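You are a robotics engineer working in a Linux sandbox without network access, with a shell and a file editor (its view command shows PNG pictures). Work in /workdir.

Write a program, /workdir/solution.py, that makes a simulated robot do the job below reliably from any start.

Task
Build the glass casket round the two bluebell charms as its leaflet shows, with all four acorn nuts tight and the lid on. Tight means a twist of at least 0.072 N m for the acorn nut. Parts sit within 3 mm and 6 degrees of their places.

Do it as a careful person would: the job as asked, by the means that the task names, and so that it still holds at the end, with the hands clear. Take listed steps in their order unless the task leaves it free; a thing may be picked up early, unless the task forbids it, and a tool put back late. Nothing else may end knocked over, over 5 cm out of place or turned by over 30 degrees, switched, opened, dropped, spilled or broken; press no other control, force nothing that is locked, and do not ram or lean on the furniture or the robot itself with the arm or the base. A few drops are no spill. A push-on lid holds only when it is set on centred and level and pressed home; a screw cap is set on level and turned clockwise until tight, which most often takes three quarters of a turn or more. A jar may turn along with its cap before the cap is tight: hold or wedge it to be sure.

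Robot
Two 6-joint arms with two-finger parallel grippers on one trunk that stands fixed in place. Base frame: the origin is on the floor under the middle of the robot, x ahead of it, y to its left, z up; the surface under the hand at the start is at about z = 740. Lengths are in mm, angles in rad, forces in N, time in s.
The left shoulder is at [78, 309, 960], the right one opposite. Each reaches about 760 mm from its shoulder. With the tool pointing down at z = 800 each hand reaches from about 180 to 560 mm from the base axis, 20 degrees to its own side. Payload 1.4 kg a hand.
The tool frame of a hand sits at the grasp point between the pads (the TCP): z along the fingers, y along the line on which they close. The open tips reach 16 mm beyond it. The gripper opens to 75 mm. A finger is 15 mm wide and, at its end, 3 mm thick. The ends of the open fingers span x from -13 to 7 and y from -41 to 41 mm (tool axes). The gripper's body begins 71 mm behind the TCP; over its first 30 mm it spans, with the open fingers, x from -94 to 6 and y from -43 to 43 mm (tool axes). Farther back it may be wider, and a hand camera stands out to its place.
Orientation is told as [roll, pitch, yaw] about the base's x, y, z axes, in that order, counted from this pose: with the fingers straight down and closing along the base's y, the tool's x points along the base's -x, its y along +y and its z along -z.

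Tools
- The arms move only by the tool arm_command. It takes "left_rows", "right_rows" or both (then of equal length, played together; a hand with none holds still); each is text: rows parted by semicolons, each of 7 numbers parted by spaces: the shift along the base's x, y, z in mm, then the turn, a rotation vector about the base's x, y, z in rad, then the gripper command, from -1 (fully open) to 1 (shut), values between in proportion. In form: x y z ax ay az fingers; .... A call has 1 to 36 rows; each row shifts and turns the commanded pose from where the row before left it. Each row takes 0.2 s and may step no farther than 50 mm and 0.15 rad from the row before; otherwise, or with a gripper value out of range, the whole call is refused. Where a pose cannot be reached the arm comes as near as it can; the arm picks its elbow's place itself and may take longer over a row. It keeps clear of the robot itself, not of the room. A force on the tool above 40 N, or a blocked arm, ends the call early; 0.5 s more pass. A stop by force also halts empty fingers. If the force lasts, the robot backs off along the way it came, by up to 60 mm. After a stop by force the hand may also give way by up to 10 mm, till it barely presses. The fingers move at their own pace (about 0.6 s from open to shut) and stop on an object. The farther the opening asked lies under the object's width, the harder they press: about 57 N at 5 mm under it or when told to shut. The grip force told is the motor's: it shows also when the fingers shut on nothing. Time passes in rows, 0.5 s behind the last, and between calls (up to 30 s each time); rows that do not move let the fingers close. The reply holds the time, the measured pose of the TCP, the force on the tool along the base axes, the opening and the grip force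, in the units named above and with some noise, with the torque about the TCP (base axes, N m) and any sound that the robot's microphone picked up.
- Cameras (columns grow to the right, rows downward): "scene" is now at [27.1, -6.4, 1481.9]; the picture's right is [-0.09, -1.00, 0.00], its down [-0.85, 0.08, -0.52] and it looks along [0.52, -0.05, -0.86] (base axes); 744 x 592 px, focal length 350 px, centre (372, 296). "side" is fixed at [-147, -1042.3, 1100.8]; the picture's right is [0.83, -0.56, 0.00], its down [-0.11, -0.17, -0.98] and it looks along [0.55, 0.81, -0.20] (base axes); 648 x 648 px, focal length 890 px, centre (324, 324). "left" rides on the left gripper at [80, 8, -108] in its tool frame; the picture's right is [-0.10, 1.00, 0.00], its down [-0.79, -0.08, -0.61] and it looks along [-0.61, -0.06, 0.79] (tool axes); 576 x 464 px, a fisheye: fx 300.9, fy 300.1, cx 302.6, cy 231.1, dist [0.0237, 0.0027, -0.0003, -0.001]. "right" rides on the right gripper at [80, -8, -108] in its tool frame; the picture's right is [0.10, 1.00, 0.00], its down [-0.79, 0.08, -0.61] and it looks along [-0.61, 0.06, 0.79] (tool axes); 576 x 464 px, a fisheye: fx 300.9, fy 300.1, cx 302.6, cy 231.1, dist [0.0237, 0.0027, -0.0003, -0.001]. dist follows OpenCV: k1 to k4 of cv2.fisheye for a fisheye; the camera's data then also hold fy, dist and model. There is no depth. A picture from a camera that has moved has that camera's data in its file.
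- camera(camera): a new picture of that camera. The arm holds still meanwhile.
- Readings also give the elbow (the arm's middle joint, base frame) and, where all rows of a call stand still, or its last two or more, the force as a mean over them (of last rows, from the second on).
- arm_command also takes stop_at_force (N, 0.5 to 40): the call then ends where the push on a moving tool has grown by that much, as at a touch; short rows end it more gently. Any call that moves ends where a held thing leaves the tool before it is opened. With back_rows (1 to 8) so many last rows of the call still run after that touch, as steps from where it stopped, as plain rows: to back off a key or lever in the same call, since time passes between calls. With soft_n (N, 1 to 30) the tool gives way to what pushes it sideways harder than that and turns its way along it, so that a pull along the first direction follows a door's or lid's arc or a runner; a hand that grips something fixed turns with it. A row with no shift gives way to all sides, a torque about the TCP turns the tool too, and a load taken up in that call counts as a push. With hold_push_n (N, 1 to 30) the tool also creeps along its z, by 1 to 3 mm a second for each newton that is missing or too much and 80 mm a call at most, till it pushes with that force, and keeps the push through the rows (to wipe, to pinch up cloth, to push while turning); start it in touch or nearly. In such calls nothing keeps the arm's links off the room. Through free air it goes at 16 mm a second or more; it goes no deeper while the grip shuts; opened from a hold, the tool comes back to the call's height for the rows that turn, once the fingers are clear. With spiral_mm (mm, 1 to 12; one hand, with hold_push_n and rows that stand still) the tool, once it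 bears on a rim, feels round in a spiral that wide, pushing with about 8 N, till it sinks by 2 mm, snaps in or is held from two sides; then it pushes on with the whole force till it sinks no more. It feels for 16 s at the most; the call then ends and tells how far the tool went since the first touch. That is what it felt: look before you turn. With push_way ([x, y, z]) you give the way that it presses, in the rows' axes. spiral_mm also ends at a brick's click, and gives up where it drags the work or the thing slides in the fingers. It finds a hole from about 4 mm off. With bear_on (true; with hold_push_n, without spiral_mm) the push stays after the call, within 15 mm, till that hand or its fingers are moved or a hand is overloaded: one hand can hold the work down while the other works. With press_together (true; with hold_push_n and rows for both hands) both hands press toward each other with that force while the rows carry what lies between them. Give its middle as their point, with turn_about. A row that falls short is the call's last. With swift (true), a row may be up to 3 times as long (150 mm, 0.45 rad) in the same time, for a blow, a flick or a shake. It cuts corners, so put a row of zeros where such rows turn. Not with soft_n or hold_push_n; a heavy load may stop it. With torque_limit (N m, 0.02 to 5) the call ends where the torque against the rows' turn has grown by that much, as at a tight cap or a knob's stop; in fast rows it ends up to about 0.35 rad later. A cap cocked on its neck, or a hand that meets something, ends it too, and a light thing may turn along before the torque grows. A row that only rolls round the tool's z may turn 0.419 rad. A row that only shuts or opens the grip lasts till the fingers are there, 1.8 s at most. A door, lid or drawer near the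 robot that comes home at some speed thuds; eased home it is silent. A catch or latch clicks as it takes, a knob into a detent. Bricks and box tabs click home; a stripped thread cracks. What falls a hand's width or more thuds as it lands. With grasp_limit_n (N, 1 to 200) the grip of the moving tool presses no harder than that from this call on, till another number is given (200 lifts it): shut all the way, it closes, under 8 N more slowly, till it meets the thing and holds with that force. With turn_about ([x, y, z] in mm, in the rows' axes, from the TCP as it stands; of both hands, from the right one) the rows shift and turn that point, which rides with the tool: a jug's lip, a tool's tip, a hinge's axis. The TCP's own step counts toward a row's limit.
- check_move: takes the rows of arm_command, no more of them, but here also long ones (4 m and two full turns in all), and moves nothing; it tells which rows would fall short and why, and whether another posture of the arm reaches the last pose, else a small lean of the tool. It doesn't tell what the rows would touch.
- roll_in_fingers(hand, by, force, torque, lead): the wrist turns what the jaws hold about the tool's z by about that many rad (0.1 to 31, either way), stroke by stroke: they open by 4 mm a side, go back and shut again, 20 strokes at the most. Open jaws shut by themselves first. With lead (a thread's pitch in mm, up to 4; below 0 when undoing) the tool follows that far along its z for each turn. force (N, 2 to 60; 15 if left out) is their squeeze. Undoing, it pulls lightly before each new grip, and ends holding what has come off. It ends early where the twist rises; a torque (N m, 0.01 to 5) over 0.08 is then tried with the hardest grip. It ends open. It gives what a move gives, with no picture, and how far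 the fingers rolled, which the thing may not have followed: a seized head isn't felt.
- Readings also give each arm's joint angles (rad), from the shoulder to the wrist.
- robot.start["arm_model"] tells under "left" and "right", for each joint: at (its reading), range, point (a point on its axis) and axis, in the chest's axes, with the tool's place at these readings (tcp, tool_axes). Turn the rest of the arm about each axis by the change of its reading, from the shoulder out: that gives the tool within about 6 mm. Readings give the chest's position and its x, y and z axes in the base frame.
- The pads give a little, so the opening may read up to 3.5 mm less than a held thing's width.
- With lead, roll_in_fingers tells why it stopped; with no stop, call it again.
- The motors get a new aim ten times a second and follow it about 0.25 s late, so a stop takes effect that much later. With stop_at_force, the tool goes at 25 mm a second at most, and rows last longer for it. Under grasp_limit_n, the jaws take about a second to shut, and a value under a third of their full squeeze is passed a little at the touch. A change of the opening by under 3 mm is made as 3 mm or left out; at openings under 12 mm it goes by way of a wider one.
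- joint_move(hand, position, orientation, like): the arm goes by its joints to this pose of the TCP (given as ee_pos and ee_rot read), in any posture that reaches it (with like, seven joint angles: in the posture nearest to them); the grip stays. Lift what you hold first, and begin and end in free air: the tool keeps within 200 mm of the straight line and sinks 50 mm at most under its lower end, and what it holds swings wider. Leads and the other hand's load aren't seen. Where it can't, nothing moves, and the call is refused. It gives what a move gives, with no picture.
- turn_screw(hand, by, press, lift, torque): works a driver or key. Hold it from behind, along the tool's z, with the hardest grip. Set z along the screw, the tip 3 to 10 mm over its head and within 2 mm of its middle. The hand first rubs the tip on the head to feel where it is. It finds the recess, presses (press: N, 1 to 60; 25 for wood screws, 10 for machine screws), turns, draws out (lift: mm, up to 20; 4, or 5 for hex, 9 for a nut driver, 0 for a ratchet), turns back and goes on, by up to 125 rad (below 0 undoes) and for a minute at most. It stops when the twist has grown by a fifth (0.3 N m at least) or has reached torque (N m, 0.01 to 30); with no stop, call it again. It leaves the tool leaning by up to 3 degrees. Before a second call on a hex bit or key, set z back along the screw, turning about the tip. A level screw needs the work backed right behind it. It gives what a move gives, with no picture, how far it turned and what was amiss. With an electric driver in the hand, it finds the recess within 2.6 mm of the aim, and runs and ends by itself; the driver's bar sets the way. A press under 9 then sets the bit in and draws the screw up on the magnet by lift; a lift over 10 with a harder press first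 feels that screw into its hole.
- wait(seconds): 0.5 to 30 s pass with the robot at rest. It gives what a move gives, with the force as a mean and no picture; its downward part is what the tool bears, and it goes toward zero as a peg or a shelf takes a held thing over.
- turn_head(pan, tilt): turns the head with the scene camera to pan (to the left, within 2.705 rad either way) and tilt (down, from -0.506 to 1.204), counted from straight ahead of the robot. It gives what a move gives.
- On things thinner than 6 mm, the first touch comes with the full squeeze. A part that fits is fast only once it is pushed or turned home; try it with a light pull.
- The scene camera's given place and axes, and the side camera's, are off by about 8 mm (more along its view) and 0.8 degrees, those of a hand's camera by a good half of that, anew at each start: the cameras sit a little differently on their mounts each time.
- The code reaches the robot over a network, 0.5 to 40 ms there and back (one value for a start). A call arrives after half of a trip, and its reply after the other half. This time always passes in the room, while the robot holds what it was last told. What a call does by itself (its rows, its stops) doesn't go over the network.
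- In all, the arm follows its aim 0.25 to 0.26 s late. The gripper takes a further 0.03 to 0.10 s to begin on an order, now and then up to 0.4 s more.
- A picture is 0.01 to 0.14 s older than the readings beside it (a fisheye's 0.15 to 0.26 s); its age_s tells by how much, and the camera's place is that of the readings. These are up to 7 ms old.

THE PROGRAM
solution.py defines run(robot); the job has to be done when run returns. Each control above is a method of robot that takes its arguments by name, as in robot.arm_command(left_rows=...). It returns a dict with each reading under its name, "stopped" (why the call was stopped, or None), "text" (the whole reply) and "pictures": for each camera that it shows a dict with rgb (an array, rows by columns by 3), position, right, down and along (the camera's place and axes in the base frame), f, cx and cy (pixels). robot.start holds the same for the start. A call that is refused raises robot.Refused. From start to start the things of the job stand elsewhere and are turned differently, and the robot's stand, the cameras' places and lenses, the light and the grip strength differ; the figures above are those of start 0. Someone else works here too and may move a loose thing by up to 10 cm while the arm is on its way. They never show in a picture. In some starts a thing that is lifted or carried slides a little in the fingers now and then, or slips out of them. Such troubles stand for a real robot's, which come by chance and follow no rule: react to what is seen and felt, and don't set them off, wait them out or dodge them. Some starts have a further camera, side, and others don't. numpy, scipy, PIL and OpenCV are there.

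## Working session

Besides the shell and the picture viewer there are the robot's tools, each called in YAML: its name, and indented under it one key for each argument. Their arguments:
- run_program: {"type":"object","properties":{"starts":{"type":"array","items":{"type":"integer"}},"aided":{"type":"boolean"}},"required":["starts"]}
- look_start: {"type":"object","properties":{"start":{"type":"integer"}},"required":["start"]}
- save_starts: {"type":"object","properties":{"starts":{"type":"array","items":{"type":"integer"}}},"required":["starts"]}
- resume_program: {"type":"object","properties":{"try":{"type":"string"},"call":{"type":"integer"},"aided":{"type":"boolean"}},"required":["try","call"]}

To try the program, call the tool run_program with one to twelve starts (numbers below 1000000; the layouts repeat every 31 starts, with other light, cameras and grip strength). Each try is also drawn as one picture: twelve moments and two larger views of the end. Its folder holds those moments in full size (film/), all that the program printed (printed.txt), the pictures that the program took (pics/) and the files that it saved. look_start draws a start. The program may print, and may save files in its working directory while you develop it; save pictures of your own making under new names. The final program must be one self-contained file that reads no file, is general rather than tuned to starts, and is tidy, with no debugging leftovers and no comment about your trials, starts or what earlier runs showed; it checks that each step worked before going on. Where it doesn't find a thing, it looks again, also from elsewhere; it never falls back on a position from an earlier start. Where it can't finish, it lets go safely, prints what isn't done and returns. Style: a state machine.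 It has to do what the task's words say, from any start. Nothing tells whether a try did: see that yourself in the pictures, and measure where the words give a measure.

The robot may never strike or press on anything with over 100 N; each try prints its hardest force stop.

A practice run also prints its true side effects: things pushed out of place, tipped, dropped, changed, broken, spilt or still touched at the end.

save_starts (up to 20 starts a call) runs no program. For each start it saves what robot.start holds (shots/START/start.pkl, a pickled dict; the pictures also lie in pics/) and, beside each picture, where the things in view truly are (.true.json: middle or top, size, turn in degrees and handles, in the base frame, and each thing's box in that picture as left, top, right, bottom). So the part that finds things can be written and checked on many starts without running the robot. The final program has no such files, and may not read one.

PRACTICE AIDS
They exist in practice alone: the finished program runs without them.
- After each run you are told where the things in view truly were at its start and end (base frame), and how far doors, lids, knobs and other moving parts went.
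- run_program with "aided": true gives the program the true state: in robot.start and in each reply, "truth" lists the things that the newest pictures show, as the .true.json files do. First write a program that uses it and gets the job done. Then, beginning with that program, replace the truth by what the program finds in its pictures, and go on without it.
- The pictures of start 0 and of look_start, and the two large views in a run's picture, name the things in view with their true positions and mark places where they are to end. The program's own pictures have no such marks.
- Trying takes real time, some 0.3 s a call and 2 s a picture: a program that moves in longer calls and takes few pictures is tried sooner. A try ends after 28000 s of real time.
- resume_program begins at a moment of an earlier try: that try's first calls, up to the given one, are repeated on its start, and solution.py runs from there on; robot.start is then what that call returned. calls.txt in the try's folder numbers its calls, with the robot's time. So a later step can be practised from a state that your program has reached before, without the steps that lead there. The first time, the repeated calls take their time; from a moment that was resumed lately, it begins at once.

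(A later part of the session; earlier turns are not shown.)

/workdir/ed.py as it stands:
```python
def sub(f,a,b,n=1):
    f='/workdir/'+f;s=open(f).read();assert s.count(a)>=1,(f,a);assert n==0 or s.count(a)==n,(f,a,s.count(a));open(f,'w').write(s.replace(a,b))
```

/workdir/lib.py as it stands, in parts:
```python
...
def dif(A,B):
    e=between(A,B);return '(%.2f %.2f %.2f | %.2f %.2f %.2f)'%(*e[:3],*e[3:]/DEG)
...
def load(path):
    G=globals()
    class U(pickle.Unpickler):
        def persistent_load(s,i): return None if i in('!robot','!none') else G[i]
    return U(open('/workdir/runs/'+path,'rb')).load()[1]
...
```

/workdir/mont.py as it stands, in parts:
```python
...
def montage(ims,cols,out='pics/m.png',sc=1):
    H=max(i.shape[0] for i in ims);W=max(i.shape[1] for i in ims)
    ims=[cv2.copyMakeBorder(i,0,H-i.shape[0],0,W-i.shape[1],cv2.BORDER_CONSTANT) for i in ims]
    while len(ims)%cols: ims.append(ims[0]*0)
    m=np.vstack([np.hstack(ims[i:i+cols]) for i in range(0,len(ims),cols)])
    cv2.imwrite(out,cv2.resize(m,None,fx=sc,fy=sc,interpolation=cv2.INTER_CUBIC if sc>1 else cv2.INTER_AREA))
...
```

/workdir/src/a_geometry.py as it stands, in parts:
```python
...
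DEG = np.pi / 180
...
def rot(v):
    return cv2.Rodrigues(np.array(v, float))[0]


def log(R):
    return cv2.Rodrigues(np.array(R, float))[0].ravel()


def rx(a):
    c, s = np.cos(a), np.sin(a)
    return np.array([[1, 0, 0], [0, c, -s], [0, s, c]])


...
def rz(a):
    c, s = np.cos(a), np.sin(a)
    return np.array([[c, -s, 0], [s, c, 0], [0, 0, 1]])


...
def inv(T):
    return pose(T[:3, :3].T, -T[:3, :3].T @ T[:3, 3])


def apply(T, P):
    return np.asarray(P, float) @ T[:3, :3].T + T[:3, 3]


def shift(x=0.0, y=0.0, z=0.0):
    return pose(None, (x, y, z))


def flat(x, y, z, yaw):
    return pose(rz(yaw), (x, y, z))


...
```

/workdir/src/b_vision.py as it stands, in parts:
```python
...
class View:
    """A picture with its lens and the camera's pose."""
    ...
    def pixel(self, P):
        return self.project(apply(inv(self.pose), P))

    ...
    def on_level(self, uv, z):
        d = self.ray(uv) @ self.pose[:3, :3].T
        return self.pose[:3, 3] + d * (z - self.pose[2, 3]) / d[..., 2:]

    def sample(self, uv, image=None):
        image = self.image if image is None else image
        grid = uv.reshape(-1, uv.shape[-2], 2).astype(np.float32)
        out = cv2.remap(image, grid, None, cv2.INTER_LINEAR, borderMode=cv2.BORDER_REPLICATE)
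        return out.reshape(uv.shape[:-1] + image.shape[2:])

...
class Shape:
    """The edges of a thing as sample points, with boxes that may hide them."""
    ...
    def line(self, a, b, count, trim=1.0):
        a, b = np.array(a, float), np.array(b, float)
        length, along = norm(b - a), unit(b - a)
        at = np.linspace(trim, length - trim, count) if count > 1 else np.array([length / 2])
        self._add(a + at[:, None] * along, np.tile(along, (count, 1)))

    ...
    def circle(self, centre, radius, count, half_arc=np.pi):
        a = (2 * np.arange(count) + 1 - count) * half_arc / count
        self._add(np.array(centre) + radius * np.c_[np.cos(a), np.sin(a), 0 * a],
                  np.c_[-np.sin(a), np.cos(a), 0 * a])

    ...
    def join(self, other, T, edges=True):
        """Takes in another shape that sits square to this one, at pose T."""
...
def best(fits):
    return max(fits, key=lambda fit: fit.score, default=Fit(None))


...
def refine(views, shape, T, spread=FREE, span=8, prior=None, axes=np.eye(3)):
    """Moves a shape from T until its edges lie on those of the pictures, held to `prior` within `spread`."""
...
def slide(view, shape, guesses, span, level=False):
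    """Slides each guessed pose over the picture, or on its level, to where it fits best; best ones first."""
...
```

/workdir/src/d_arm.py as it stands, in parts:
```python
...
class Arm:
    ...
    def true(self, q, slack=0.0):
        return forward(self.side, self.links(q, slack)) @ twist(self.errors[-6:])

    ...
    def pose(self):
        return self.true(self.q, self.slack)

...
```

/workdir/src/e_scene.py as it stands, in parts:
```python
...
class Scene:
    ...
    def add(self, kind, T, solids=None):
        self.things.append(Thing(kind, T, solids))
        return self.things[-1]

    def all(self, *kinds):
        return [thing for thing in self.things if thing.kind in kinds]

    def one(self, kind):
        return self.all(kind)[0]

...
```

View /workdir/start0/pics/000_scene.png

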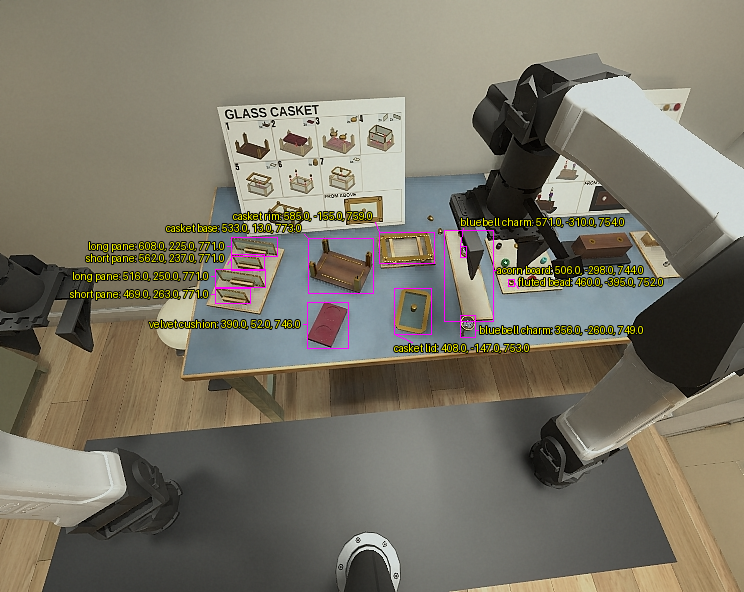

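```bash
cd /workdir; ls runs | tr '\n' ' '; ls runs/015_start31 runs/015_start31/pics; cat dev/x4.py dev/x5.py; cat lst.py; python3 lst.py | head -80; cat mont.py
```

```text
003_start3 004_start3 005_start3 006_start3 006_start8 007_start8 008_start8 009_start8 010_start8 011_start18 011_start3 011_start8 012_start3 013_start3 014_start3 015_start31 015_start32 015_start33 015_start34 015_start35 015_start36 015_start37 015_start38 015_start39 015_start40 015_start41 016_start13 016_start31 016_start38 017_start3 018_start3 019_start3 020_start3 021_start3 022_start3 023_start3 024_start3 025_start3 026_start3 027_start3 028_start3 runs/015_start31:
calls.txt
film
film.png
log.pkl
moves.pkl
pics
printed.txt
scene.pkl
solution.py

runs/015_start31/pics:
000_left.json
000_left.png
000_right.json
000_right.png
000_scene.json
000_scene.png
000_side.json
000_side.png
005_scene.json
005_scene.png
007_scene.json
007_scene.png
def inhand(a,v,spread=FREE):
    f=refine([v],a.held.shape,a.pose@a.hold,spread,6);say('in hand',f.score,f.count,dif(a.pose@a.hold,f.pose));return f
@guarded
def run(robot):
    rig=restore(robot);sc=rig.scene
    B=sc.one('base');C=sc.one('cushion');R=sc.one('rack');B.parts={C:flat(0,0,FLOOR,np.pi)}
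    ps=sc.all('long pane','short pane');R.parts={p:shift(0,(k-1.5)*48,8) for k,p in enumerate(ps)};R.put(R.pose)
    P=ps[1];seat=flat(0,-37,FLOOR,0)
    p=plan(rig,P,[B.pose@seat@flat(0,0,0,d) for d in (0,np.pi)]);a,g=p.arm,p.grip;seat=inv(B.pose)@p.target
    say('plan',a.name,'tilt',g.tilt/DEG,'cost',p.cost,show(p.target))
    a.grip=1-g.opening/37.5
    a.travel(above(a,P.pose@g.pose,45));v=a.look();sight(rig,v,R)
    f=refine([v],P.shape,P.pose,(2,2,.1,.02,.02,.005),4);say('pane',f.score,f.count,dif(P.pose,f.pose))
    grasp(a,P,g);say('gap',a.gap,'at',dif(P.pose@g.pose,a.pose));del R.parts[P];a.look()
    a.nudge((0,0,40));say('gap',a.gap,a.force);v=a.look();sight(rig,v,R);inhand(a,v)
    up=POST_TOP-FLOOR
    a.travel(above(a,B.pose@seat@inv(a.hold),up+30));v=a.look();sight(rig,v,B);inhand(a,v)
    checkpoint('over',(rig,P,seat))
    a.glide(above(a,B.pose@seat@inv(a.hold),up+4));v=a.look();sight(rig,v,B);inhand(a,v)
    say(a.settle(above(a,B.pose@seat@inv(a.hold),up+2),(.3,.3,1.5),.25*DEG,10),dif(above(a,B.pose@seat@inv(a.hold),up),a.pose))
    v=a.look();sight(rig,v,B);inhand(a,v);say(dif(above(a,B.pose@seat@inv(a.hold),up),a.pose))
    for i in range(4):
        a.nudge((0,0,-3),hold=1);say(dif(above(a,B.pose@seat@inv(a.hold),up),a.pose),a.force)
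    v=a.look();sight(rig,v,B)
    a.send([],hold=3,hold_push_n=3,spiral_mm=3);print(rig.reply['text'])
    say(dif(above(a,B.pose@seat@inv(a.hold),up),a.pose),a.force)
    v=a.look();sight(rig,v,B)
@guarded
def run(robot):
    rig=Rig(robot)
    for a in rig.arms: a.swing([hand_pose((200,500*a.side,1000),.95*a.side)])
    out=[]
    for pan,tilt in((0,.95),(-.3,.95)):
        rig.call('turn_head',pan=pan,tilt=tilt);r=robot.camera(camera='scene');out.append((r['pictures']['scene'],r['truth']))
    pickle.dump(out,open('scene.pkl','wb'))
import json,glob,sys,pickle,numpy as np
for s in range(31):
    seen={}
    for f in sorted(glob.glob(f'shots/{s}/pics/*.true.json')):
        for t in json.load(open(f))['things']:
            seen[(t['name'],tuple(t['centre']))]=t
    out=[]
    for k,t in sorted(seen.items()):
        n={'acorn nut':'N','bluebell charm':'C','casket base':'B','casket lid':'L','casket rim':'R','long pane':'LP','short pane':'SP','velvet cushion':'V','acorn board':'AB','fluted bead':None,'rim board':None}.get(t['name'],t['name'])
        if n is None: continue
        c=t['centre']
        if n in('N','C'): out.append(f"{n}({c[0]:.0f},{c[1]:.0f},{c[2]:.0f} t{t['tilt']})")
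        elif n in ('LP','SP'): out.append(f"{n}({c[0]:.0f},{c[1]:.0f})")
        else: out.append(f"{n}({c[0]:.0f},{c[1]:.0f} y{t['yaw']:.0f})")
    print(s,' '.join(out))
0 AB(506,-298 y-92) N(515,-321,755 t90) N(617,-306,755 t90) N(642,-256,747 t90) N(685,-240,747 t90) C(356,-260,749 t19) C(571,-310,754 t0) B(533,13 y-116) L(408,-147 y-18) R(585,-155 y-90) LP(516,250) LP(608,225) SP(469,263) SP(562,237) V(390,52 y155)
1 N(344,-1,747 t90) N(368,93,747 t90) N(373,-114,747 t90) N(548,-251,746 t90) C(355,-48,746 t0) C(773,-202,752 t19) B(561,133 y59) L(449,-59 y-92) R(569,-56 y-96) LP(517,338) LP(611,360) SP(470,327) SP(564,349) V(403,164 y27)
2 AB(460,-245 y-90) N(280,-231,747 t90) N(312,-151,747 t90) N(362,44,747 t90) N(387,3,747 t90) C(312,-345,746 t0) C(694,-154,746 t0) B(510,88 y-86) L(391,-118 y-102) R(532,-113 y-94) LP(381,252) LP(476,239) SP(333,259) SP(428,246) V(332,110 y-12)
3 AB(514,-260 y-92) N(353,-335,747 t90) N(422,-248,754 t90) N(492,-306,746 t90) N(530,-209,749 t0) C(660,-382,746 t0) C(715,-251,746 t0) B(569,60 y93) L(398,-65 y165) R(586,-115 y-81) LP(414,241) LP(509,225) SP(367,249) SP(462,233) V(460,72 y80)
4 AB(598,-316 y-89) N(383,-331,747 t90) N(476,-39,747 t90) N(492,13,747 t90) N(784,-171,747 t90) C(539,-181,746 t0) C(572,-293,754 t0) B(598,63 y75) L(429,-169 y113) R(637,-138 y-93) LP(488,243) LP(584,233) SP(440,248) SP(536,238) V(402,65 y-5)
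5 AB(258,-343 y-137) N(305,-47,747 t90) N(349,1,747 t90) N(402,-449,747 t90) N(517,-472,747 t90) C(192,-229,754 t0) C(301,-411,754 t0) B(518,-110 y74) L(326,-156 y-132) R(390,-267 y-133) LP(611,99) LP(694,50) SP(570,123) SP(653,74) V(429,38 y167)
6 N(347,96,747 t90) N(408,-176,755 t90) N(417,88,747 t90) N(726,-98,747 t90) C(359,-230,746 t0) C(481,-31,746 t0) B(554,144 y-174) L(367,2 y-29) R(590,8 y-90) faceted bead(460,-295 y0) glass pearl(460,-345 y0) LP(463,387) LP(554,419) SP(418,371) SP(509,403) V(392,207 y50)
7 N(344,114,747 t90) N(493,-28,747 t90) N(537,-104,755 t90) N(606,106,747 t90) C(372,-183,753 t23) C(683,-122,746 t0) B(556,195 y-2) L(402,-10 y-163) R(585,-5 y-90) faceted bead(460,-295 y0) glass pearl(460,-345 y0) LP(475,407) LP(566,377) SP(429,422) SP(520,392) V(380,198 y-60)
8 AB(510,-295 y-90) N(344,-255,747 t90) N(345,-317,747 t90) N(617,-33,747 t90) N(707,-235,747 t90) C(350,-378,746 t0) C(640,-301,754 t0) B(528,63 y-81) L(459,-144 y77) R(585,-155 y-90) LP(429,236) LP(524,243) SP(381,232) SP(476,239) V(405,63 y11)
9 N(327,-19,747 t90) N(372,-161,747 t90) N(531,-282,755 t90) N(680,-196,747 t90) C(343,-212,746 t0) C(385,-291,754 t0) B(558,67 y80) L(409,-49 y-99) R(575,-120 y-93) glass pearl(460,-445 y0) LP(427,268) LP(522,276) pane board(451,270 y-85) SP(379,264) SP(475,272) V(424,95 y-136)
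10 AB(505,-259 y-87) N(320,-201,747 t90) N(417,-255,755 t90) N(449,-151,747 t90) N(759,-273,747 t90) C(389,-338,746 t0) C(763,-210,746 t0) B(540,98 y154) L(451,-50 y-94) R(577,-115 y-85) LP(472,302) LP(561,268) pane board(494,294 y-111) SP(427,320) SP(517,285) V(354,-28 y97)
11 AB(514,-356 y-95) N(341,-247,747 t90) N(370,-178,747 t90) N(693,-265,747 t90) N(704,-219,747 t90) C(343,-83,746 t0) C(572,-337,754 t0) B(547,-21 y-103) L(460,-220 y-79) R(574,-191 y-91) LP(507,165) LP(599,194) SP(461,150) SP(553,179) V(400,11 y-30)
12 AB(510,-195 y-90) N(343,-325,747 t90) N(346,72,747 t90) N(452,-102,747 t90) N(499,-112,747 t90) C(325,-215,746 t0) C(754,-188,746 t0) B(535,160 y-141) L(428,-35 y1) R(593,-22 y-86) LP(515,351) LP(610,367) SP(468,344) SP(563,359) V(371,222 y11)
13 AB(564,-282 y-90) N(389,-248,747 t90) N(443,-228,749 t0) N(526,-303,755 t90) N(619,-316,755 t90) C(442,-317,754 t0) C(447,-189,746 t0) B(639,39 y-91) L(423,-80 y128) R(602,-145 y-76) LP(516,259) LP(610,239) SP(469,269) SP(563,249) V(515,82 y-53)
14 N(334,-237,747 t90) N(505,-77,747 t90) N(506,-161,747 t90) N(541,-250,754 t90) C(354,-67,746 t0) C(429,-229,754 t28) B(550,83 y80) L(440,-105 y-90) R(589,-80 y-89) faceted bead(460,-395 y0) glass pearl(460,-445 y0) LP(420,273) LP(502,321) SP(378,248) SP(461,297) V(382,40 y90)
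15 AB(510,-295 y-90) N(334,-270,747 t90) N(343,-16,747 t90) N(438,-89,747 t90) N(750,-249,747 t90) C(340,-389,746 t0) C(467,-141,746 t0) B(526,35 y49) L(353,-133 y118) R(575,-161 y-95) LP(494,228) LP(585,260) pane board(517,236 y-71) SP(449,212) SP(540,244) V(341,202 y115)
16 AB(510,-245 y-90) N(333,-222,747 t90) N(384,-166,747 t90) N(484,-154,747 t90) N(753,-327,747 t90) C(383,-329,746 t0) C(588,-226,754 t0) B(548,65 y-81) L(399,-58 y-25) R(585,-105 y-90) LP(471,262) LP(566,270) pane board(495,264 y-85) SP(423,258) SP(518,266) V(363,63 y22)
17 AB(499,-309 y-86) N(360,-435,747 t90) N(400,-394,747 t90) N(445,-298,755 t90) N(450,-210,747 t90) C(644,-300,750 t20) C(699,-164,746 t0) B(525,17 y-80) L(415,-123 y179) R(567,-164 y-90) LP(485,225) LP(572,185) SP(441,245) SP(528,205) V(351,33 y123)
18 N(413,5,747 t90) N(501,-255,755 t90) N(531,-278,755 t90) C(316,-429,746 t0) C(376,-192,746 t0) B(515,72 y84) L(392,-105 y-180) R(532,-138 y-79) faceted bead(410,-445 y0) glass pearl(410,-495 y0) LP(455,245) LP(547,271) SP(408,232) SP(501,258) V(338,69 y167)
19 AB(459,-210 y-87) N(302,-115,747 t90) N(362,-173,746 t90) N(435,197,747 t90) N(557,-157,746 t90) C(361,-111,746 t0) C(726,-136,746 t0) B(520,120 y-86) L(340,-19 y-10) R(527,-47 y-86) LP(415,356) LP(511,344) SP(368,362) SP(463,350) V(347,135 y55)
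20 AB(560,-195 y-90) N(473,27,747 t90) N(511,61,747 t90) N(520,11,747 t90) N(746,-143,747 t90) C(380,-203,746 t0) C(395,25,746 t0) B(571,157 y153) L(481,-78 y92) R(615,-24 y-95) LP(540,337) LP(636,327) SP(492,342) SP(588,332) V(405,183 y-153)
21 N(306,122,747 t90) N(345,78,747 t90) N(498,-202,755 t90) N(531,-228,755 t90) C(375,-169,754 t0) C(599,-164,746 t0) B(469,159 y-65) L(399,-57 y-93) R(534,-37 y-91) glass pearl(410,-395 y0) LP(439,361) LP(534,374) pane board(463,364 y-82) SP(392,354) SP(487,368) V(303,257 y-98)
22 AB(331,-253 y-141) N(285,-73,747 t90) N(518,-450,747 t90) N(519,-384,747 t90) N(545,-103,747 t90) C(339,-229,754 t0) C(640,-61,746 t0) B(506,47 y134) L(409,-92 y-108) R(481,-205 y-135) LP(653,196) LP(680,103) SP(640,242) SP(666,150) V(343,18 y38)
23 AB(494,-246 y-98) N(288,-148,747 t90) N(318,-239,747 t90) N(404,-20,747 t90) N(448,0,747 t90) C(328,4,746 t0) C(607,-264,754 t0) B(527,94 y102) L(420,-119 y93) R(535,-105 y-90) LP(410,314) LP(505,305) pane board(433,311 y-95) SP(362,318) SP(457,309) V(397,102 y82)
24 N(327,-51,747 t90) N(387,-325,747 t90) N(496,54,747 t90) N(606,-291,746 t90) C(351,-119,746 t0) C(607,-238,754 t0) B(584,105 y-81) L(438,-99 y-90) R(557,-114 y-98) LP(464,278) LP(555,309) SP(418,263) SP(509,294) V(373,43 y-100)
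25 AB(537,-286 y-91) N(344,-216,747 t90) N(424,-26,747 t90) N(543,-283,754 t90) N(550,-334,746 t90) C(364,-424,746 t0) C(767,-330,746 t0) B(533,13 y179) L(413,-120 y7) R(560,-158 y-90) LP(528,243) LP(624,245) SP(480,241) SP(576,244) V(398,104 y70)
26 N(335,48,747 t90) N(387,-259,755 t90) N(521,-263,755 t90) N(764,-185,747 t90) C(337,-283,746 t0) C(786,-254,746 t0) B(523,79 y30) L(397,-108 y127) R(580,-117 y-91) faceted bead(460,-395 y0) glass pearl(460,-445 y0) LP(522,276) LP(618,280) SP(474,274) SP(570,278) V(378,226 y119)
27 AB(510,-245 y-90) N(333,-175,747 t90) N(380,-172,747 t90) N(509,-119,747 t90) N(600,-215,755 t90) C(448,-131,746 t0) C(728,-297,746 t0) B(554,47 y-2) L(395,-14 y47) R(588,-99 y-85) LP(520,209) LP(616,206) SP(472,211) SP(568,208) V(394,164 y-86)
28 N(340,-226,747 t90) N(464,-48,747 t90) N(493,-109,747 t90) N(708,-339,747 t90) C(351,-369,746 t0) C(665,-249,748 t5) B(579,60 y-77) L(372,-79 y0) R(585,-105 y-90) faceted bead(460,-395 y0) glass pearl(460,-445 y0) LP(451,261) LP(536,307) SP(409,238) SP(493,284) V(435,79 y-79)
29 N(306,29,747 t90) N(320,73,747 t90) N(351,31,747 t90) N(585,-194,755 t90) C(305,-247,746 t0) C(758,-160,746 t0) B(528,109 y1) L(355,-68 y-90) R(521,-51 y-79) faceted bead(410,-345 y0) glass pearl(410,-395 y0) LP(445,362) LP(540,374) SP(398,356) SP(493,368) V(381,189 y-98)
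30 AB(410,-145 y-90) N(233,-76,747 t90) N(285,-133,755 t90) N(378,150,747 t90) N(447,-197,749 t0) C(296,-59,746 t0) C(707,-116,746 t0) B(422,235 y-172) L(286,54 y52) R(484,0 y-111) LP(354,400) LP(447,377) pane board(377,394 y-104) SP(307,412) SP(400,388) V(298,224 y-102)
import sys,pickle,cv2,numpy as np
def montage(ims,cols,out='pics/m.png',sc=1):
    H=max(i.shape[0] for i in ims);W=max(i.shape[1] for i in ims)
    ims=[cv2.copyMakeBorder(i,0,H-i.shape[0],0,W-i.shape[1],cv2.BORDER_CONSTANT) for i in ims]
    while len(ims)%cols: ims.append(ims[0]*0)
    m=np.vstack([np.hstack(ims[i:i+cols]) for i in range(0,len(ims),cols)])
    cv2.imwrite(out,cv2.resize(m,None,fx=sc,fy=sc,interpolation=cv2.INTER_CUBIC if sc>1 else cv2.INTER_AREA))
if __name__=='__main__':
    L=pickle.load(open(sys.argv[1]+'/log.pkl','rb'));ims=[]
    for i,(tag,r,c) in enumerate(L):
        if any(tag.endswith(t) for t in sys.argv[2].split(',')):
            for k,p in r['pictures'].items():
                im=np.ascontiguousarray(p['rgb'][...,::-1]);cv2.putText(im,str(i),(5,20),0,.6,(0,255,0),2);ims.append(im)
    montage(ims,int(sys.argv[3]) if len(sys.argv)>3 else 3)
```

```bash
cd /workdir; cat > t.py <<'E'
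from lib import *
ims=[]
for s in (31,36,37):
    for p,t in pickle.load(open(f'runs/015_start{s}/scene.pkl','rb')):
        ims.append(np.ascontiguousarray(p['rgb'][40:440,:,::-1]))
montage(ims,2)
names={}
for s in range(31):
    for f in glob.glob(f'shots/{s}/pics/*.true.json'):
        for t in json.load(open(f))['things']: names.setdefault(t['name'],set()).add((s,tuple(t['centre']),tuple(t['size']),t['yaw']))
for n,v in names.items(): print(n,len(v),sorted(v)[:3])
E
python3 t.py; nproc
```

```text
casket base 31 [(0, (533.0, 13.0, 773.0), (130.0, 90.0, 67.0), -116.0), (1, (561.0, 133.0, 773.0), (130.0, 90.0, 67.0), 59.0), (2, (510.0, 88.0, 773.0), (130.0, 90.0, 67.0), -86.0)]
velvet cushion 31 [(0, (390.0, 52.0, 746.0), (98.0, 58.0, 12.0), 155.0), (1, (403.0, 164.0, 746.0), (98.0, 58.0, 12.0), 27.0), (2, (332.0, 110.0, 746.0), (98.0, 58.0, 12.0), -12.0)]
bluebell charm 62 [(0, (356.0, -260.0, 749.0), (34.0, 52.0, 12.0), 58.0), (0, (571.0, -310.0, 754.0), (34.0, 52.0, 12.0), -86.0), (1, (355.0, -48.0, 746.0), (34.0, 52.0, 12.0), 84.0)]
long pane 62 [(0, (516.0, 250.0, 771.0), (108.0, 3.0, 46.0), -105.0), (0, (608.0, 225.0, 771.0), (108.0, 3.0, 46.0), -105.0), (1, (517.0, 338.0, 771.0), (108.0, 3.0, 46.0), -77.0)]
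short pane 62 [(0, (469.0, 263.0, 771.0), (68.0, 3.0, 46.0), -105.0), (0, (562.0, 237.0, 771.0), (68.0, 3.0, 46.0), -105.0), (1, (470.0, 327.0, 771.0), (68.0, 3.0, 46.0), -77.0)]
casket rim 31 [(0, (585.0, -155.0, 759.0), (128.0, 88.0, 4.0), -90.0), (1, (569.0, -56.0, 759.0), (128.0, 88.0, 4.0), -96.0), (2, (532.0, -113.0, 759.0), (128.0, 88.0, 4.0), -94.0)]
casket lid 31 [(0, (408.0, -147.0, 753.0), (112.0, 72.0, 26.0), -18.0), (1, (449.0, -59.0, 753.0), (112.0, 72.0, 26.0), -92.0), (2, (391.0, -118.0, 753.0), (112.0, 72.0, 26.0), -102.0)]
acorn nut 123 [(0, (515.0, -321.0, 755.0), (13.0, 13.0, 18.0), 73.0), (0, (617.0, -306.0, 755.0), (13.0, 13.0, 18.0), 154.0), (0, (642.0, -256.0, 747.0), (13.0, 13.0, 18.0), -6.0)]
acorn board 20 [(0, (506.0, -298.0, 744.0), (70.0, 270.0, 8.0), -92.0), (2, (460.0, -245.0, 744.0), (70.0, 270.0, 8.0), -90.0), (3, (514.0, -260.0, 744.0), (70.0, 270.0, 8.0), -92.0)]
fluted bead 17 [(0, (460.0, -395.0, 752.0), (15.0, 15.0, 9.0), 0.0), (1, (460.0, -295.0, 752.0), (15.0, 15.0, 9.0), 0.0), (2, (410.0, -345.0, 752.0), (15.0, 15.0, 9.0), 0.0)]
rim board 3 [(1, (569.0, -56.0, 748.0), (140.0, 100.0, 17.0), -96.0), (5, (390.0, -267.0, 748.0), (140.0, 100.0, 17.0), -133.0), (24, (557.0, -114.0, 748.0), (140.0, 100.0, 17.0), -98.0)]
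glass pearl 9 [(6, (460.0, -345.0, 755.0), (16.0, 16.0, 14.0), 0.0), (7, (460.0, -345.0, 755.0), (16.0, 16.0, 14.0), 0.0), (9, (460.0, -445.0, 755.0), (16.0, 16.0, 14.0), 0.0)]
faceted bead 7 [(6, (460.0, -295.0, 758.0), (22.0, 22.0, 20.0), 0.0), (7, (460.0, -295.0, 758.0), (22.0, 22.0, 20.0), 0.0), (14, (460.0, -395.0, 758.0), (22.0, 22.0, 20.0), 0.0)]
pane board 7 [(9, (451.0, 270.0, 750.0), (130.0, 190.0, 20.0), -85.0), (10, (494.0, 294.0, 750.0), (130.0, 190.0, 20.0), -111.0), (15, (517.0, 236.0, 750.0), (130.0, 190.0, 20.0), -71.0)]
2
```

View /workdir/pics/m.png

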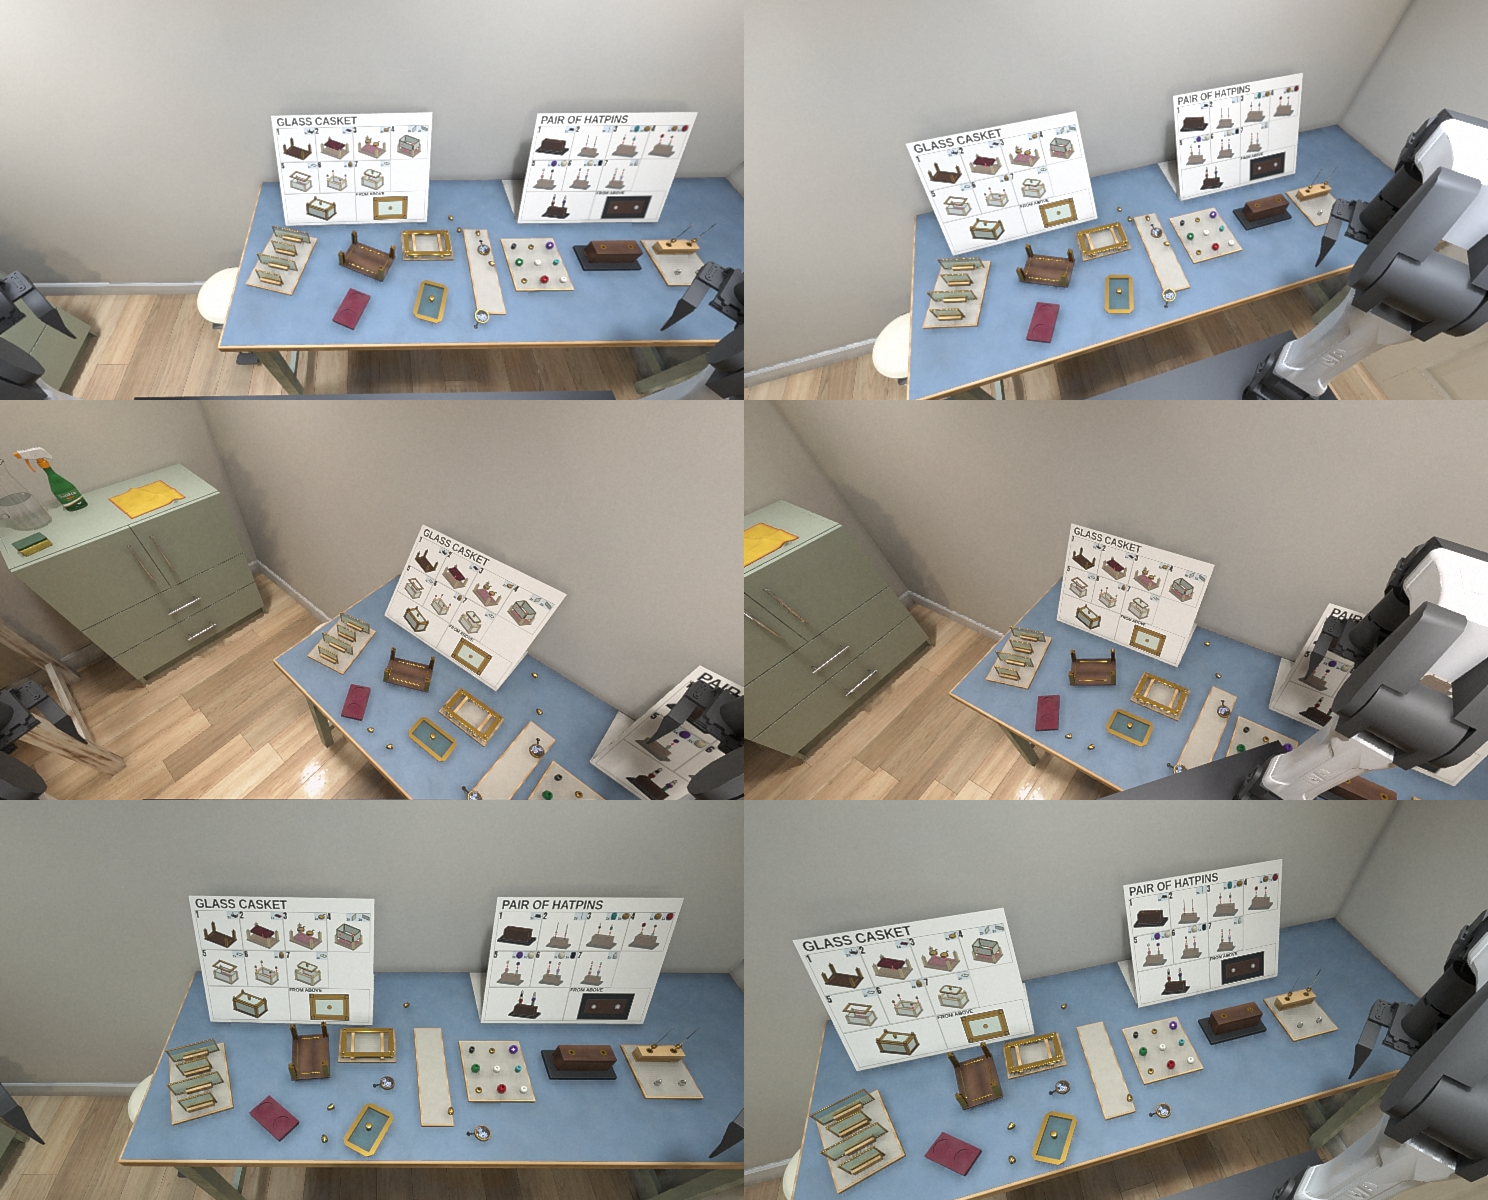

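```bash
cd /workdir; cat > t.py <<'E'
from lib import *
ims=[]
for s in (31,32,36,37):
    p,t=pickle.load(open(f'runs/015_start{s}/scene.pkl','rb'))[0]
    v=View(p);X,Y=np.meshgrid(np.arange(950,100,-1.6),np.arange(550,-700,-1.6),indexing='ij')
    a=v.sample(v.pixel(np.dstack([X,Y,0*X+740])),v.rgb)[...,::-1].copy()
    for k in t:
        c=v.on_level(v.pixel(np.array(k['centre'],float)),740);cv2.circle(a,(int((550-c[1])/1.6),int((950-c[0])/1.6)),2,(0,0,255),-1)
    ims.append(a);print(p['position'],p['f'],p['along'],[ (k['name'],k['centre'],k['size'],k['yaw']) for k in t if not any(n in k['name'] for n in ('casket','acorn','charm','pane','cushion',' bead','pearl'))])
montage(ims,2)
E
python3 t.py
```

```text
[  32.8   -0.1 1487.9] 331.0 [ 0.58 -0.   -0.81] []
[  32.9    0.1 1488. ] 283.8 [ 0.58  0.   -0.81] []
[  32.9   -0.1 1488. ] 306.2 [ 0.58 -0.   -0.81] []
[  32.8    0.1 1487.7] 372.9 [ 0.58  0.   -0.81] []
```

View /workdir/pics/m.png

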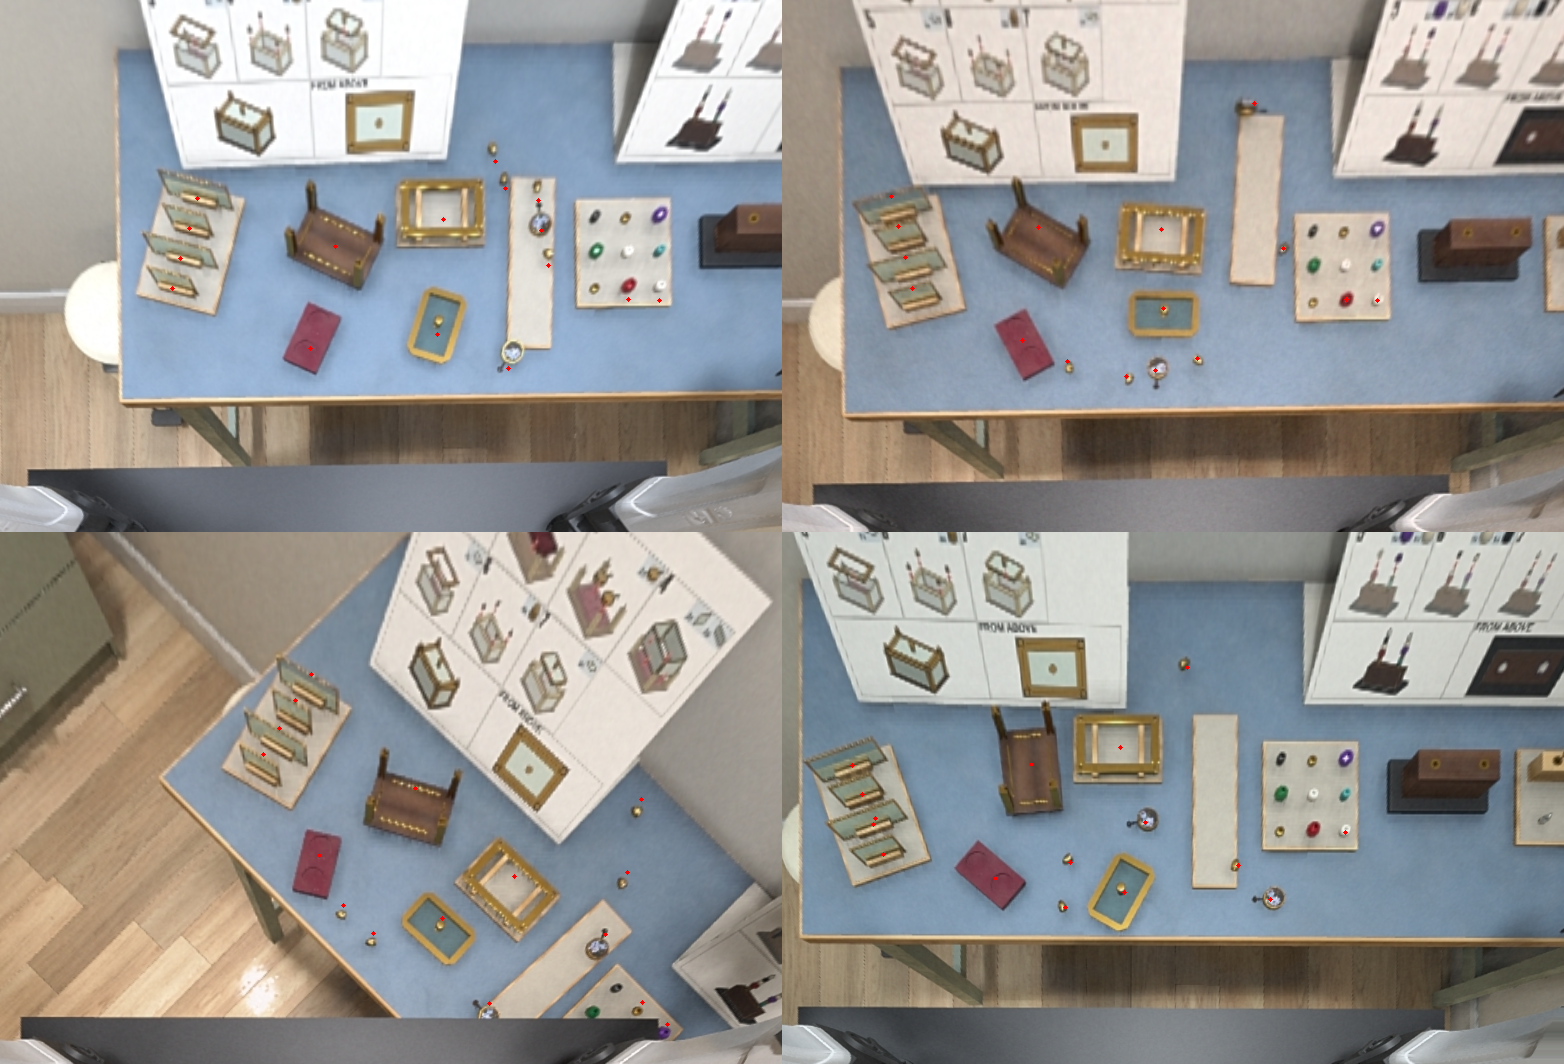

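View /workdir/start0/pics/000_side.png

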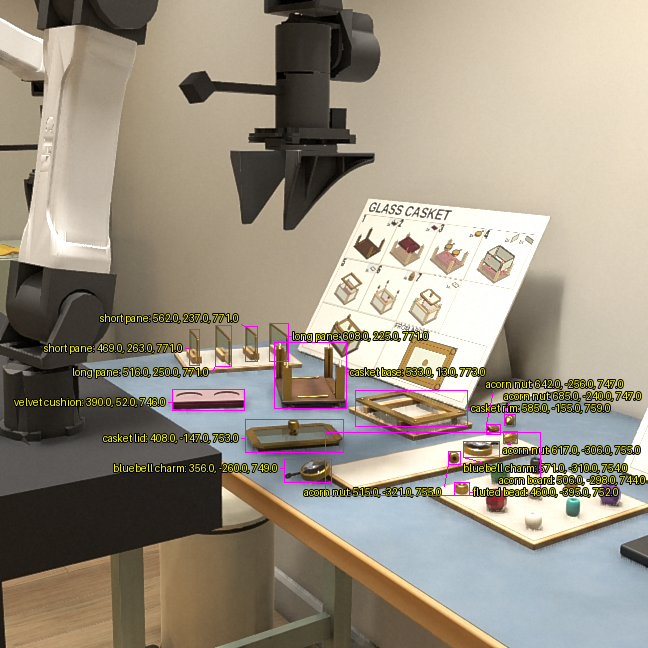

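```bash
cd /workdir; cat > sv.py <<'E'
from lib import *
def scene_data(s):
    p,t=pickle.load(open(glob.glob(f'/workdir/runs/*_start{s}/scene.pkl')[0],'rb'))[0]
    return View(p),t
def true_things(t):
    sc=Scene();get=lambda n:[k for k in t if k['name']==n]
    for n,k,z in(('casket base','base',740),('casket rim','rim',757),('casket lid','lid',740),('velvet cushion','cushion',740),('casket rim','rim board',740),('acorn board','nut board',740)):
        for a in get(n): sc.add(k,flat(*a['centre'][:2],z,(a['yaw']+90*(k=='nut board'))*DEG))
    ps=sorted(get('long pane')+get('short pane'),key=lambda t:t['centre'][0])
    c=np.mean([t['centre'] for t in ps],0);R=sc.add('rack',flat(*c[:2],740,ps[0]['yaw']*DEG))
    for k,a in enumerate(ps): R.parts[sc.add(a['name'],R.pose@shift(0,(k-1.5)*48,8))]=shift(0,(k-1.5)*48,8)
    for a in get('bluebell charm'): sc.add('charm',flat(*a['centre'][:2],a['centre'][2]-6,a['yaw']*DEG+np.pi/2))
    for a in get('acorn nut'): sc.add('nut',shift(*a['centre'])@pose(rz(a['yaw']*DEG)@rx(a['tilt']*DEG))@shift(z=-9))
    return sc
def joint(things):
    sh=Shape()
    for th in things: sh.join(th.shape,th.pose)
    sh.boxes=[];return sh
def corrected(s):
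    v,t=scene_data(s);sc=true_things(t);sh=joint(sc.all('base','rim','lid','cushion','rack'))
    c=v.pose[:3,3];sh2=Shape().join(sh,shift(*-c))
    gs=[pose(rot(v.pose[:3,2]*a*DEG),c) for a in(-2,-1,0,1,2)]
    f=best(refine([v],sh2,T,(10,10,10,.03,.03,.03),4,prior=shift(*c)) for T in slide(v,sh2,gs,16)[:3])
    old=v.pose;v.pose=shift(*c)@inv(f.pose)@v.pose
    return v,sc,f,old
if __name__=='__main__':
  for s in range(31,42):
    v,sc,f,old=corrected(s);lg=np.log(v.image+4);F=np.dstack([lg[...,0]-lg[...,2],lg[...,1]-(lg[...,0]+lg[...,2])/2,lg.mean(2)]).astype(np.float32)
    def at(k,P):
        T=sc.one(k).pose if k else np.eye(4);return np.median(v.sample(v.pixel(apply(T,P))[None],F)[0],0)
    c=sc.one('cushion').place
    tb=at(None,[c+(70*np.cos(a),70*np.sin(a),0) for a in range(20)])
    print(s,round(f.score,2),dif(old,v.pose),'tb',tb,'cu',at('cushion',[(x,0,12) for x in range(-40,40,5)])-tb,'wood',at('base',[(x,0,12) for x in range(-30,30,5)])-tb,'lid',at('lid',[(x,y,10) for x in range(-30,30,5) for y in(-31,31)])-tb,'gl',at('lid',[(x,0,6) for x in(-35,-30,30,35)])-tb,'rim',at('rim',[(x,y,4) for x in range(-40,40,5) for y in(-37,37)])-tb,'cream',at('rack',[(x,y,8) for x in(-50,50) for y in(-85,-70,-60)])-tb)
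E
python3 sv.py
```

```text
Traceback (most recent call last):
  File "/workdir/sv.py", line 28, in <module>
    v,sc,f,old=corrected(s);lg=np.log(v.image+4);F=np.dstack([lg[...,0]-lg[...,2],lg[...,1]-(lg[...,0]+lg[...,2])/2,lg.mean(2)]).astype(np.float32)
               ~~~~~~~~~^^^
  File "/workdir/sv.py", line 24, in corrected
    old=v.pose;v.pose=shift(*c)@inv(f.pose)@v.pose
                                ~~~^^^^^^^^
  File "/workdir/src/a_geometry.py", line 56, in inv
    return pose(T[:3, :3].T, -T[:3, :3].T @ T[:3, 3])
                ~^^^^^^^^
TypeError: 'NoneType' object is not subscriptable
```

```bash
cd /workdir; python3 - <<'E'
from ed import sub
sub('sv.py',"c=v.pose[:3,3];sh2","c=sc.one('base').place;sh2")
sub('sv.py',"pose(rot(v.pose[:3,2]*a*DEG),c)","pose(rz(a*DEG),c)")
sub('sv.py',"(10,10,10,.03,.03,.03)","(30,30,20,.02,.02,.03)")
E
python3 sv.py
```

```text
31 0.47 (-14.33 9.84 6.07 | -0.24 0.28 -0.87) tb [-0.33 -0.    5.2 ] cu [ 0.74 -0.43 -0.58] wood [ 0.7  -0.06 -0.62] lid [ 1.03  0.18 -0.19] gl [ 0.02  0.07 -0.26] rim [ 1.09  0.19 -0.44] cream [0.38 0.01 0.18]
32 0.46 (2.99 1.63 7.47 | 0.32 0.07 -0.70) tb [-0.21 -0.01  5.1 ] cu [ 0.75 -0.43 -0.6 ] wood [ 0.71 -0.06 -0.66] lid [ 0.88  0.14 -0.21] gl [ 0.01  0.07 -0.27] rim [ 1.    0.17 -0.39] cream [0.37 0.01 0.15]
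33 0.49 (3.39 8.63 2.30 | -1.98 0.25 0.20) tb [-0.28  0.01  5.03] cu [ 0.77 -0.45 -0.61] wood [ 0.72 -0.06 -0.65] lid [ 1.05  0.18 -0.15] gl [ 0.03  0.07 -0.28] rim [ 1.21  0.23 -0.45] cream [0.38 0.01 0.18]
34 0.56 (-4.31 3.47 5.89 | -0.75 0.12 0.22) tb [-0.38  0.01  5.25] cu [ 0.71 -0.41 -0.55] wood [ 0.7  -0.05 -0.61] lid [ 1.1   0.21 -0.24] gl [ 0.01  0.08 -0.23] rim [ 1.17  0.23 -0.47] cream [0.36 0.01 0.23]
35 0.52 (-1.96 6.88 -2.55 | -0.10 0.27 -0.35) tb [-0.21  0.01  5.14] cu [ 0.75 -0.43 -0.6 ] wood [ 0.74 -0.05 -0.67] lid [ 0.99  0.17 -0.19] gl [ 0.02  0.07 -0.25] rim [ 1.08  0.19 -0.52] cream [0.38 0.02 0.17]
36 0.5 (6.84 1.62 2.96 | -0.51 -0.34 -0.05) tb [-0.22 -0.    5.08] cu [ 0.74 -0.44 -0.6 ] wood [ 0.7  -0.05 -0.63] lid [ 1.02  0.18 -0.21] gl [ 0.02  0.07 -0.28] rim [ 1.21  0.23 -0.47] cream [0.38 0.01 0.14]
37 0.49 (5.49 -8.04 -2.33 | 0.02 0.52 0.30) tb [-0.3   0.02  5.06] cu [ 0.74 -0.43 -0.6 ] wood [ 0.73 -0.06 -0.68] lid [ 1.13  0.22 -0.13] gl [ 0.02  0.08 -0.22] rim [ 1.21  0.23 -0.48] cream [0.37 0.01 0.15]
38 0.52 (0.19 -3.46 8.64 | -0.03 -0.03 0.30) tb [-0.28  0.03  5.  ] cu [ 0.75 -0.43 -0.58] wood [ 0.74 -0.05 -0.66] lid [ 1.12  0.21 -0.16] gl [ 0.04  0.07 -0.24] rim [ 1.24  0.25 -0.45] cream [0.37 0.01 0.12]
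39 0.51 (-7.68 -2.90 4.81 | -0.05 -0.55 -1.21) tb [-0.19 -0.01  5.14] cu [ 0.75 -0.44 -0.59] wood [ 0.72 -0.06 -0.63] lid [ 0.86  0.13 -0.25] gl [ 0.03  0.07 -0.3 ] rim [ 1.03  0.18 -0.44] cream [0.38 0.01 0.19]
40 0.46 (4.84 -9.17 0.09 | -0.23 0.79 0.82) tb [-0.35  0.02  5.1 ] cu [ 0.74 -0.43 -0.57] wood [ 0.71 -0.06 -0.63] lid [ 1.07  0.19 -0.2 ] gl [ 0.01  0.07 -0.24] rim [ 1.18  0.22 -0.44] cream [0.38 0.01 0.21]
41 0.49 (22.72 4.55 -7.95 | -0.04 1.28 -0.15) tb [-0.22 -0.01  5.12] cu [ 0.75 -0.45 -0.56] wood [ 0.7  -0.06 -0.65] lid [ 1.07  0.21 -0.27] gl [ 0.    0.08 -0.27] rim [ 1.22  0.25 -0.45] cream [0.36 0.01 0.14]
```

```bash
cd /workdir; cat > t.py <<'E'
from sv import *
from scipy.optimize import minimize
ims=[]
for s in (31,37,33):
    v,sc,f,old=corrected(s)
    X,Y=np.meshgrid(np.arange(750,350,-1.),np.arange(-200,-700,-1.),indexing='ij')
    a=v.sample(v.pixel(np.dstack([X,Y,0*X+748])),v.rgb)[...,::-1].copy()
    for k in range(0,500,50): cv2.line(a,(k,0),(k,8),(0,0,255));cv2.line(a,(0,k),(8,k),(0,0,255))
    ims.append(a)
    if s==37: 
        for uv in ((189,136),(374,139),(211,262),(374,264),(497,138),(684,138),(481,263),(644,263)): print(uv,v.on_level(np.array(uv,float),740),[v.on_level(np.array(uv,float),z).round() for z in(960,1000)])
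montage(ims,3)
E
python3 t.py
```

```text
(189, 136) [1239.22  637.93  740.  ] [array([885., 447., 960.]), array([ 820.,  413., 1000.])]
(374, 139) [1224.22   -7.96  740.  ] [array([874.,  -8., 960.]), array([ 811.,   -8., 1000.])]
(211, 262) [666.6  415.74 740.  ] [array([481., 291., 960.]), array([ 447.,  268., 1000.])]
(374, 264) [662.03  -9.35 740.  ] [array([478.,  -9., 960.]), array([ 444.,   -9., 1000.])]
(497, 138) [1232.31 -434.79  740.  ] [array([ 880., -309.,  960.]), array([ 816., -286., 1000.])]
(684, 138) [ 1235.47 -1083.33   740.  ] [array([ 882., -766.,  960.]), array([ 818., -708., 1000.])]
(481, 263) [ 666.85 -287.71  740.  ] [array([ 481., -205.,  960.]), array([ 448., -190., 1000.])]
(644, 263) [ 669.06 -711.59  740.  ] [array([ 483., -504.,  960.]), array([ 449., -466., 1000.])]
```

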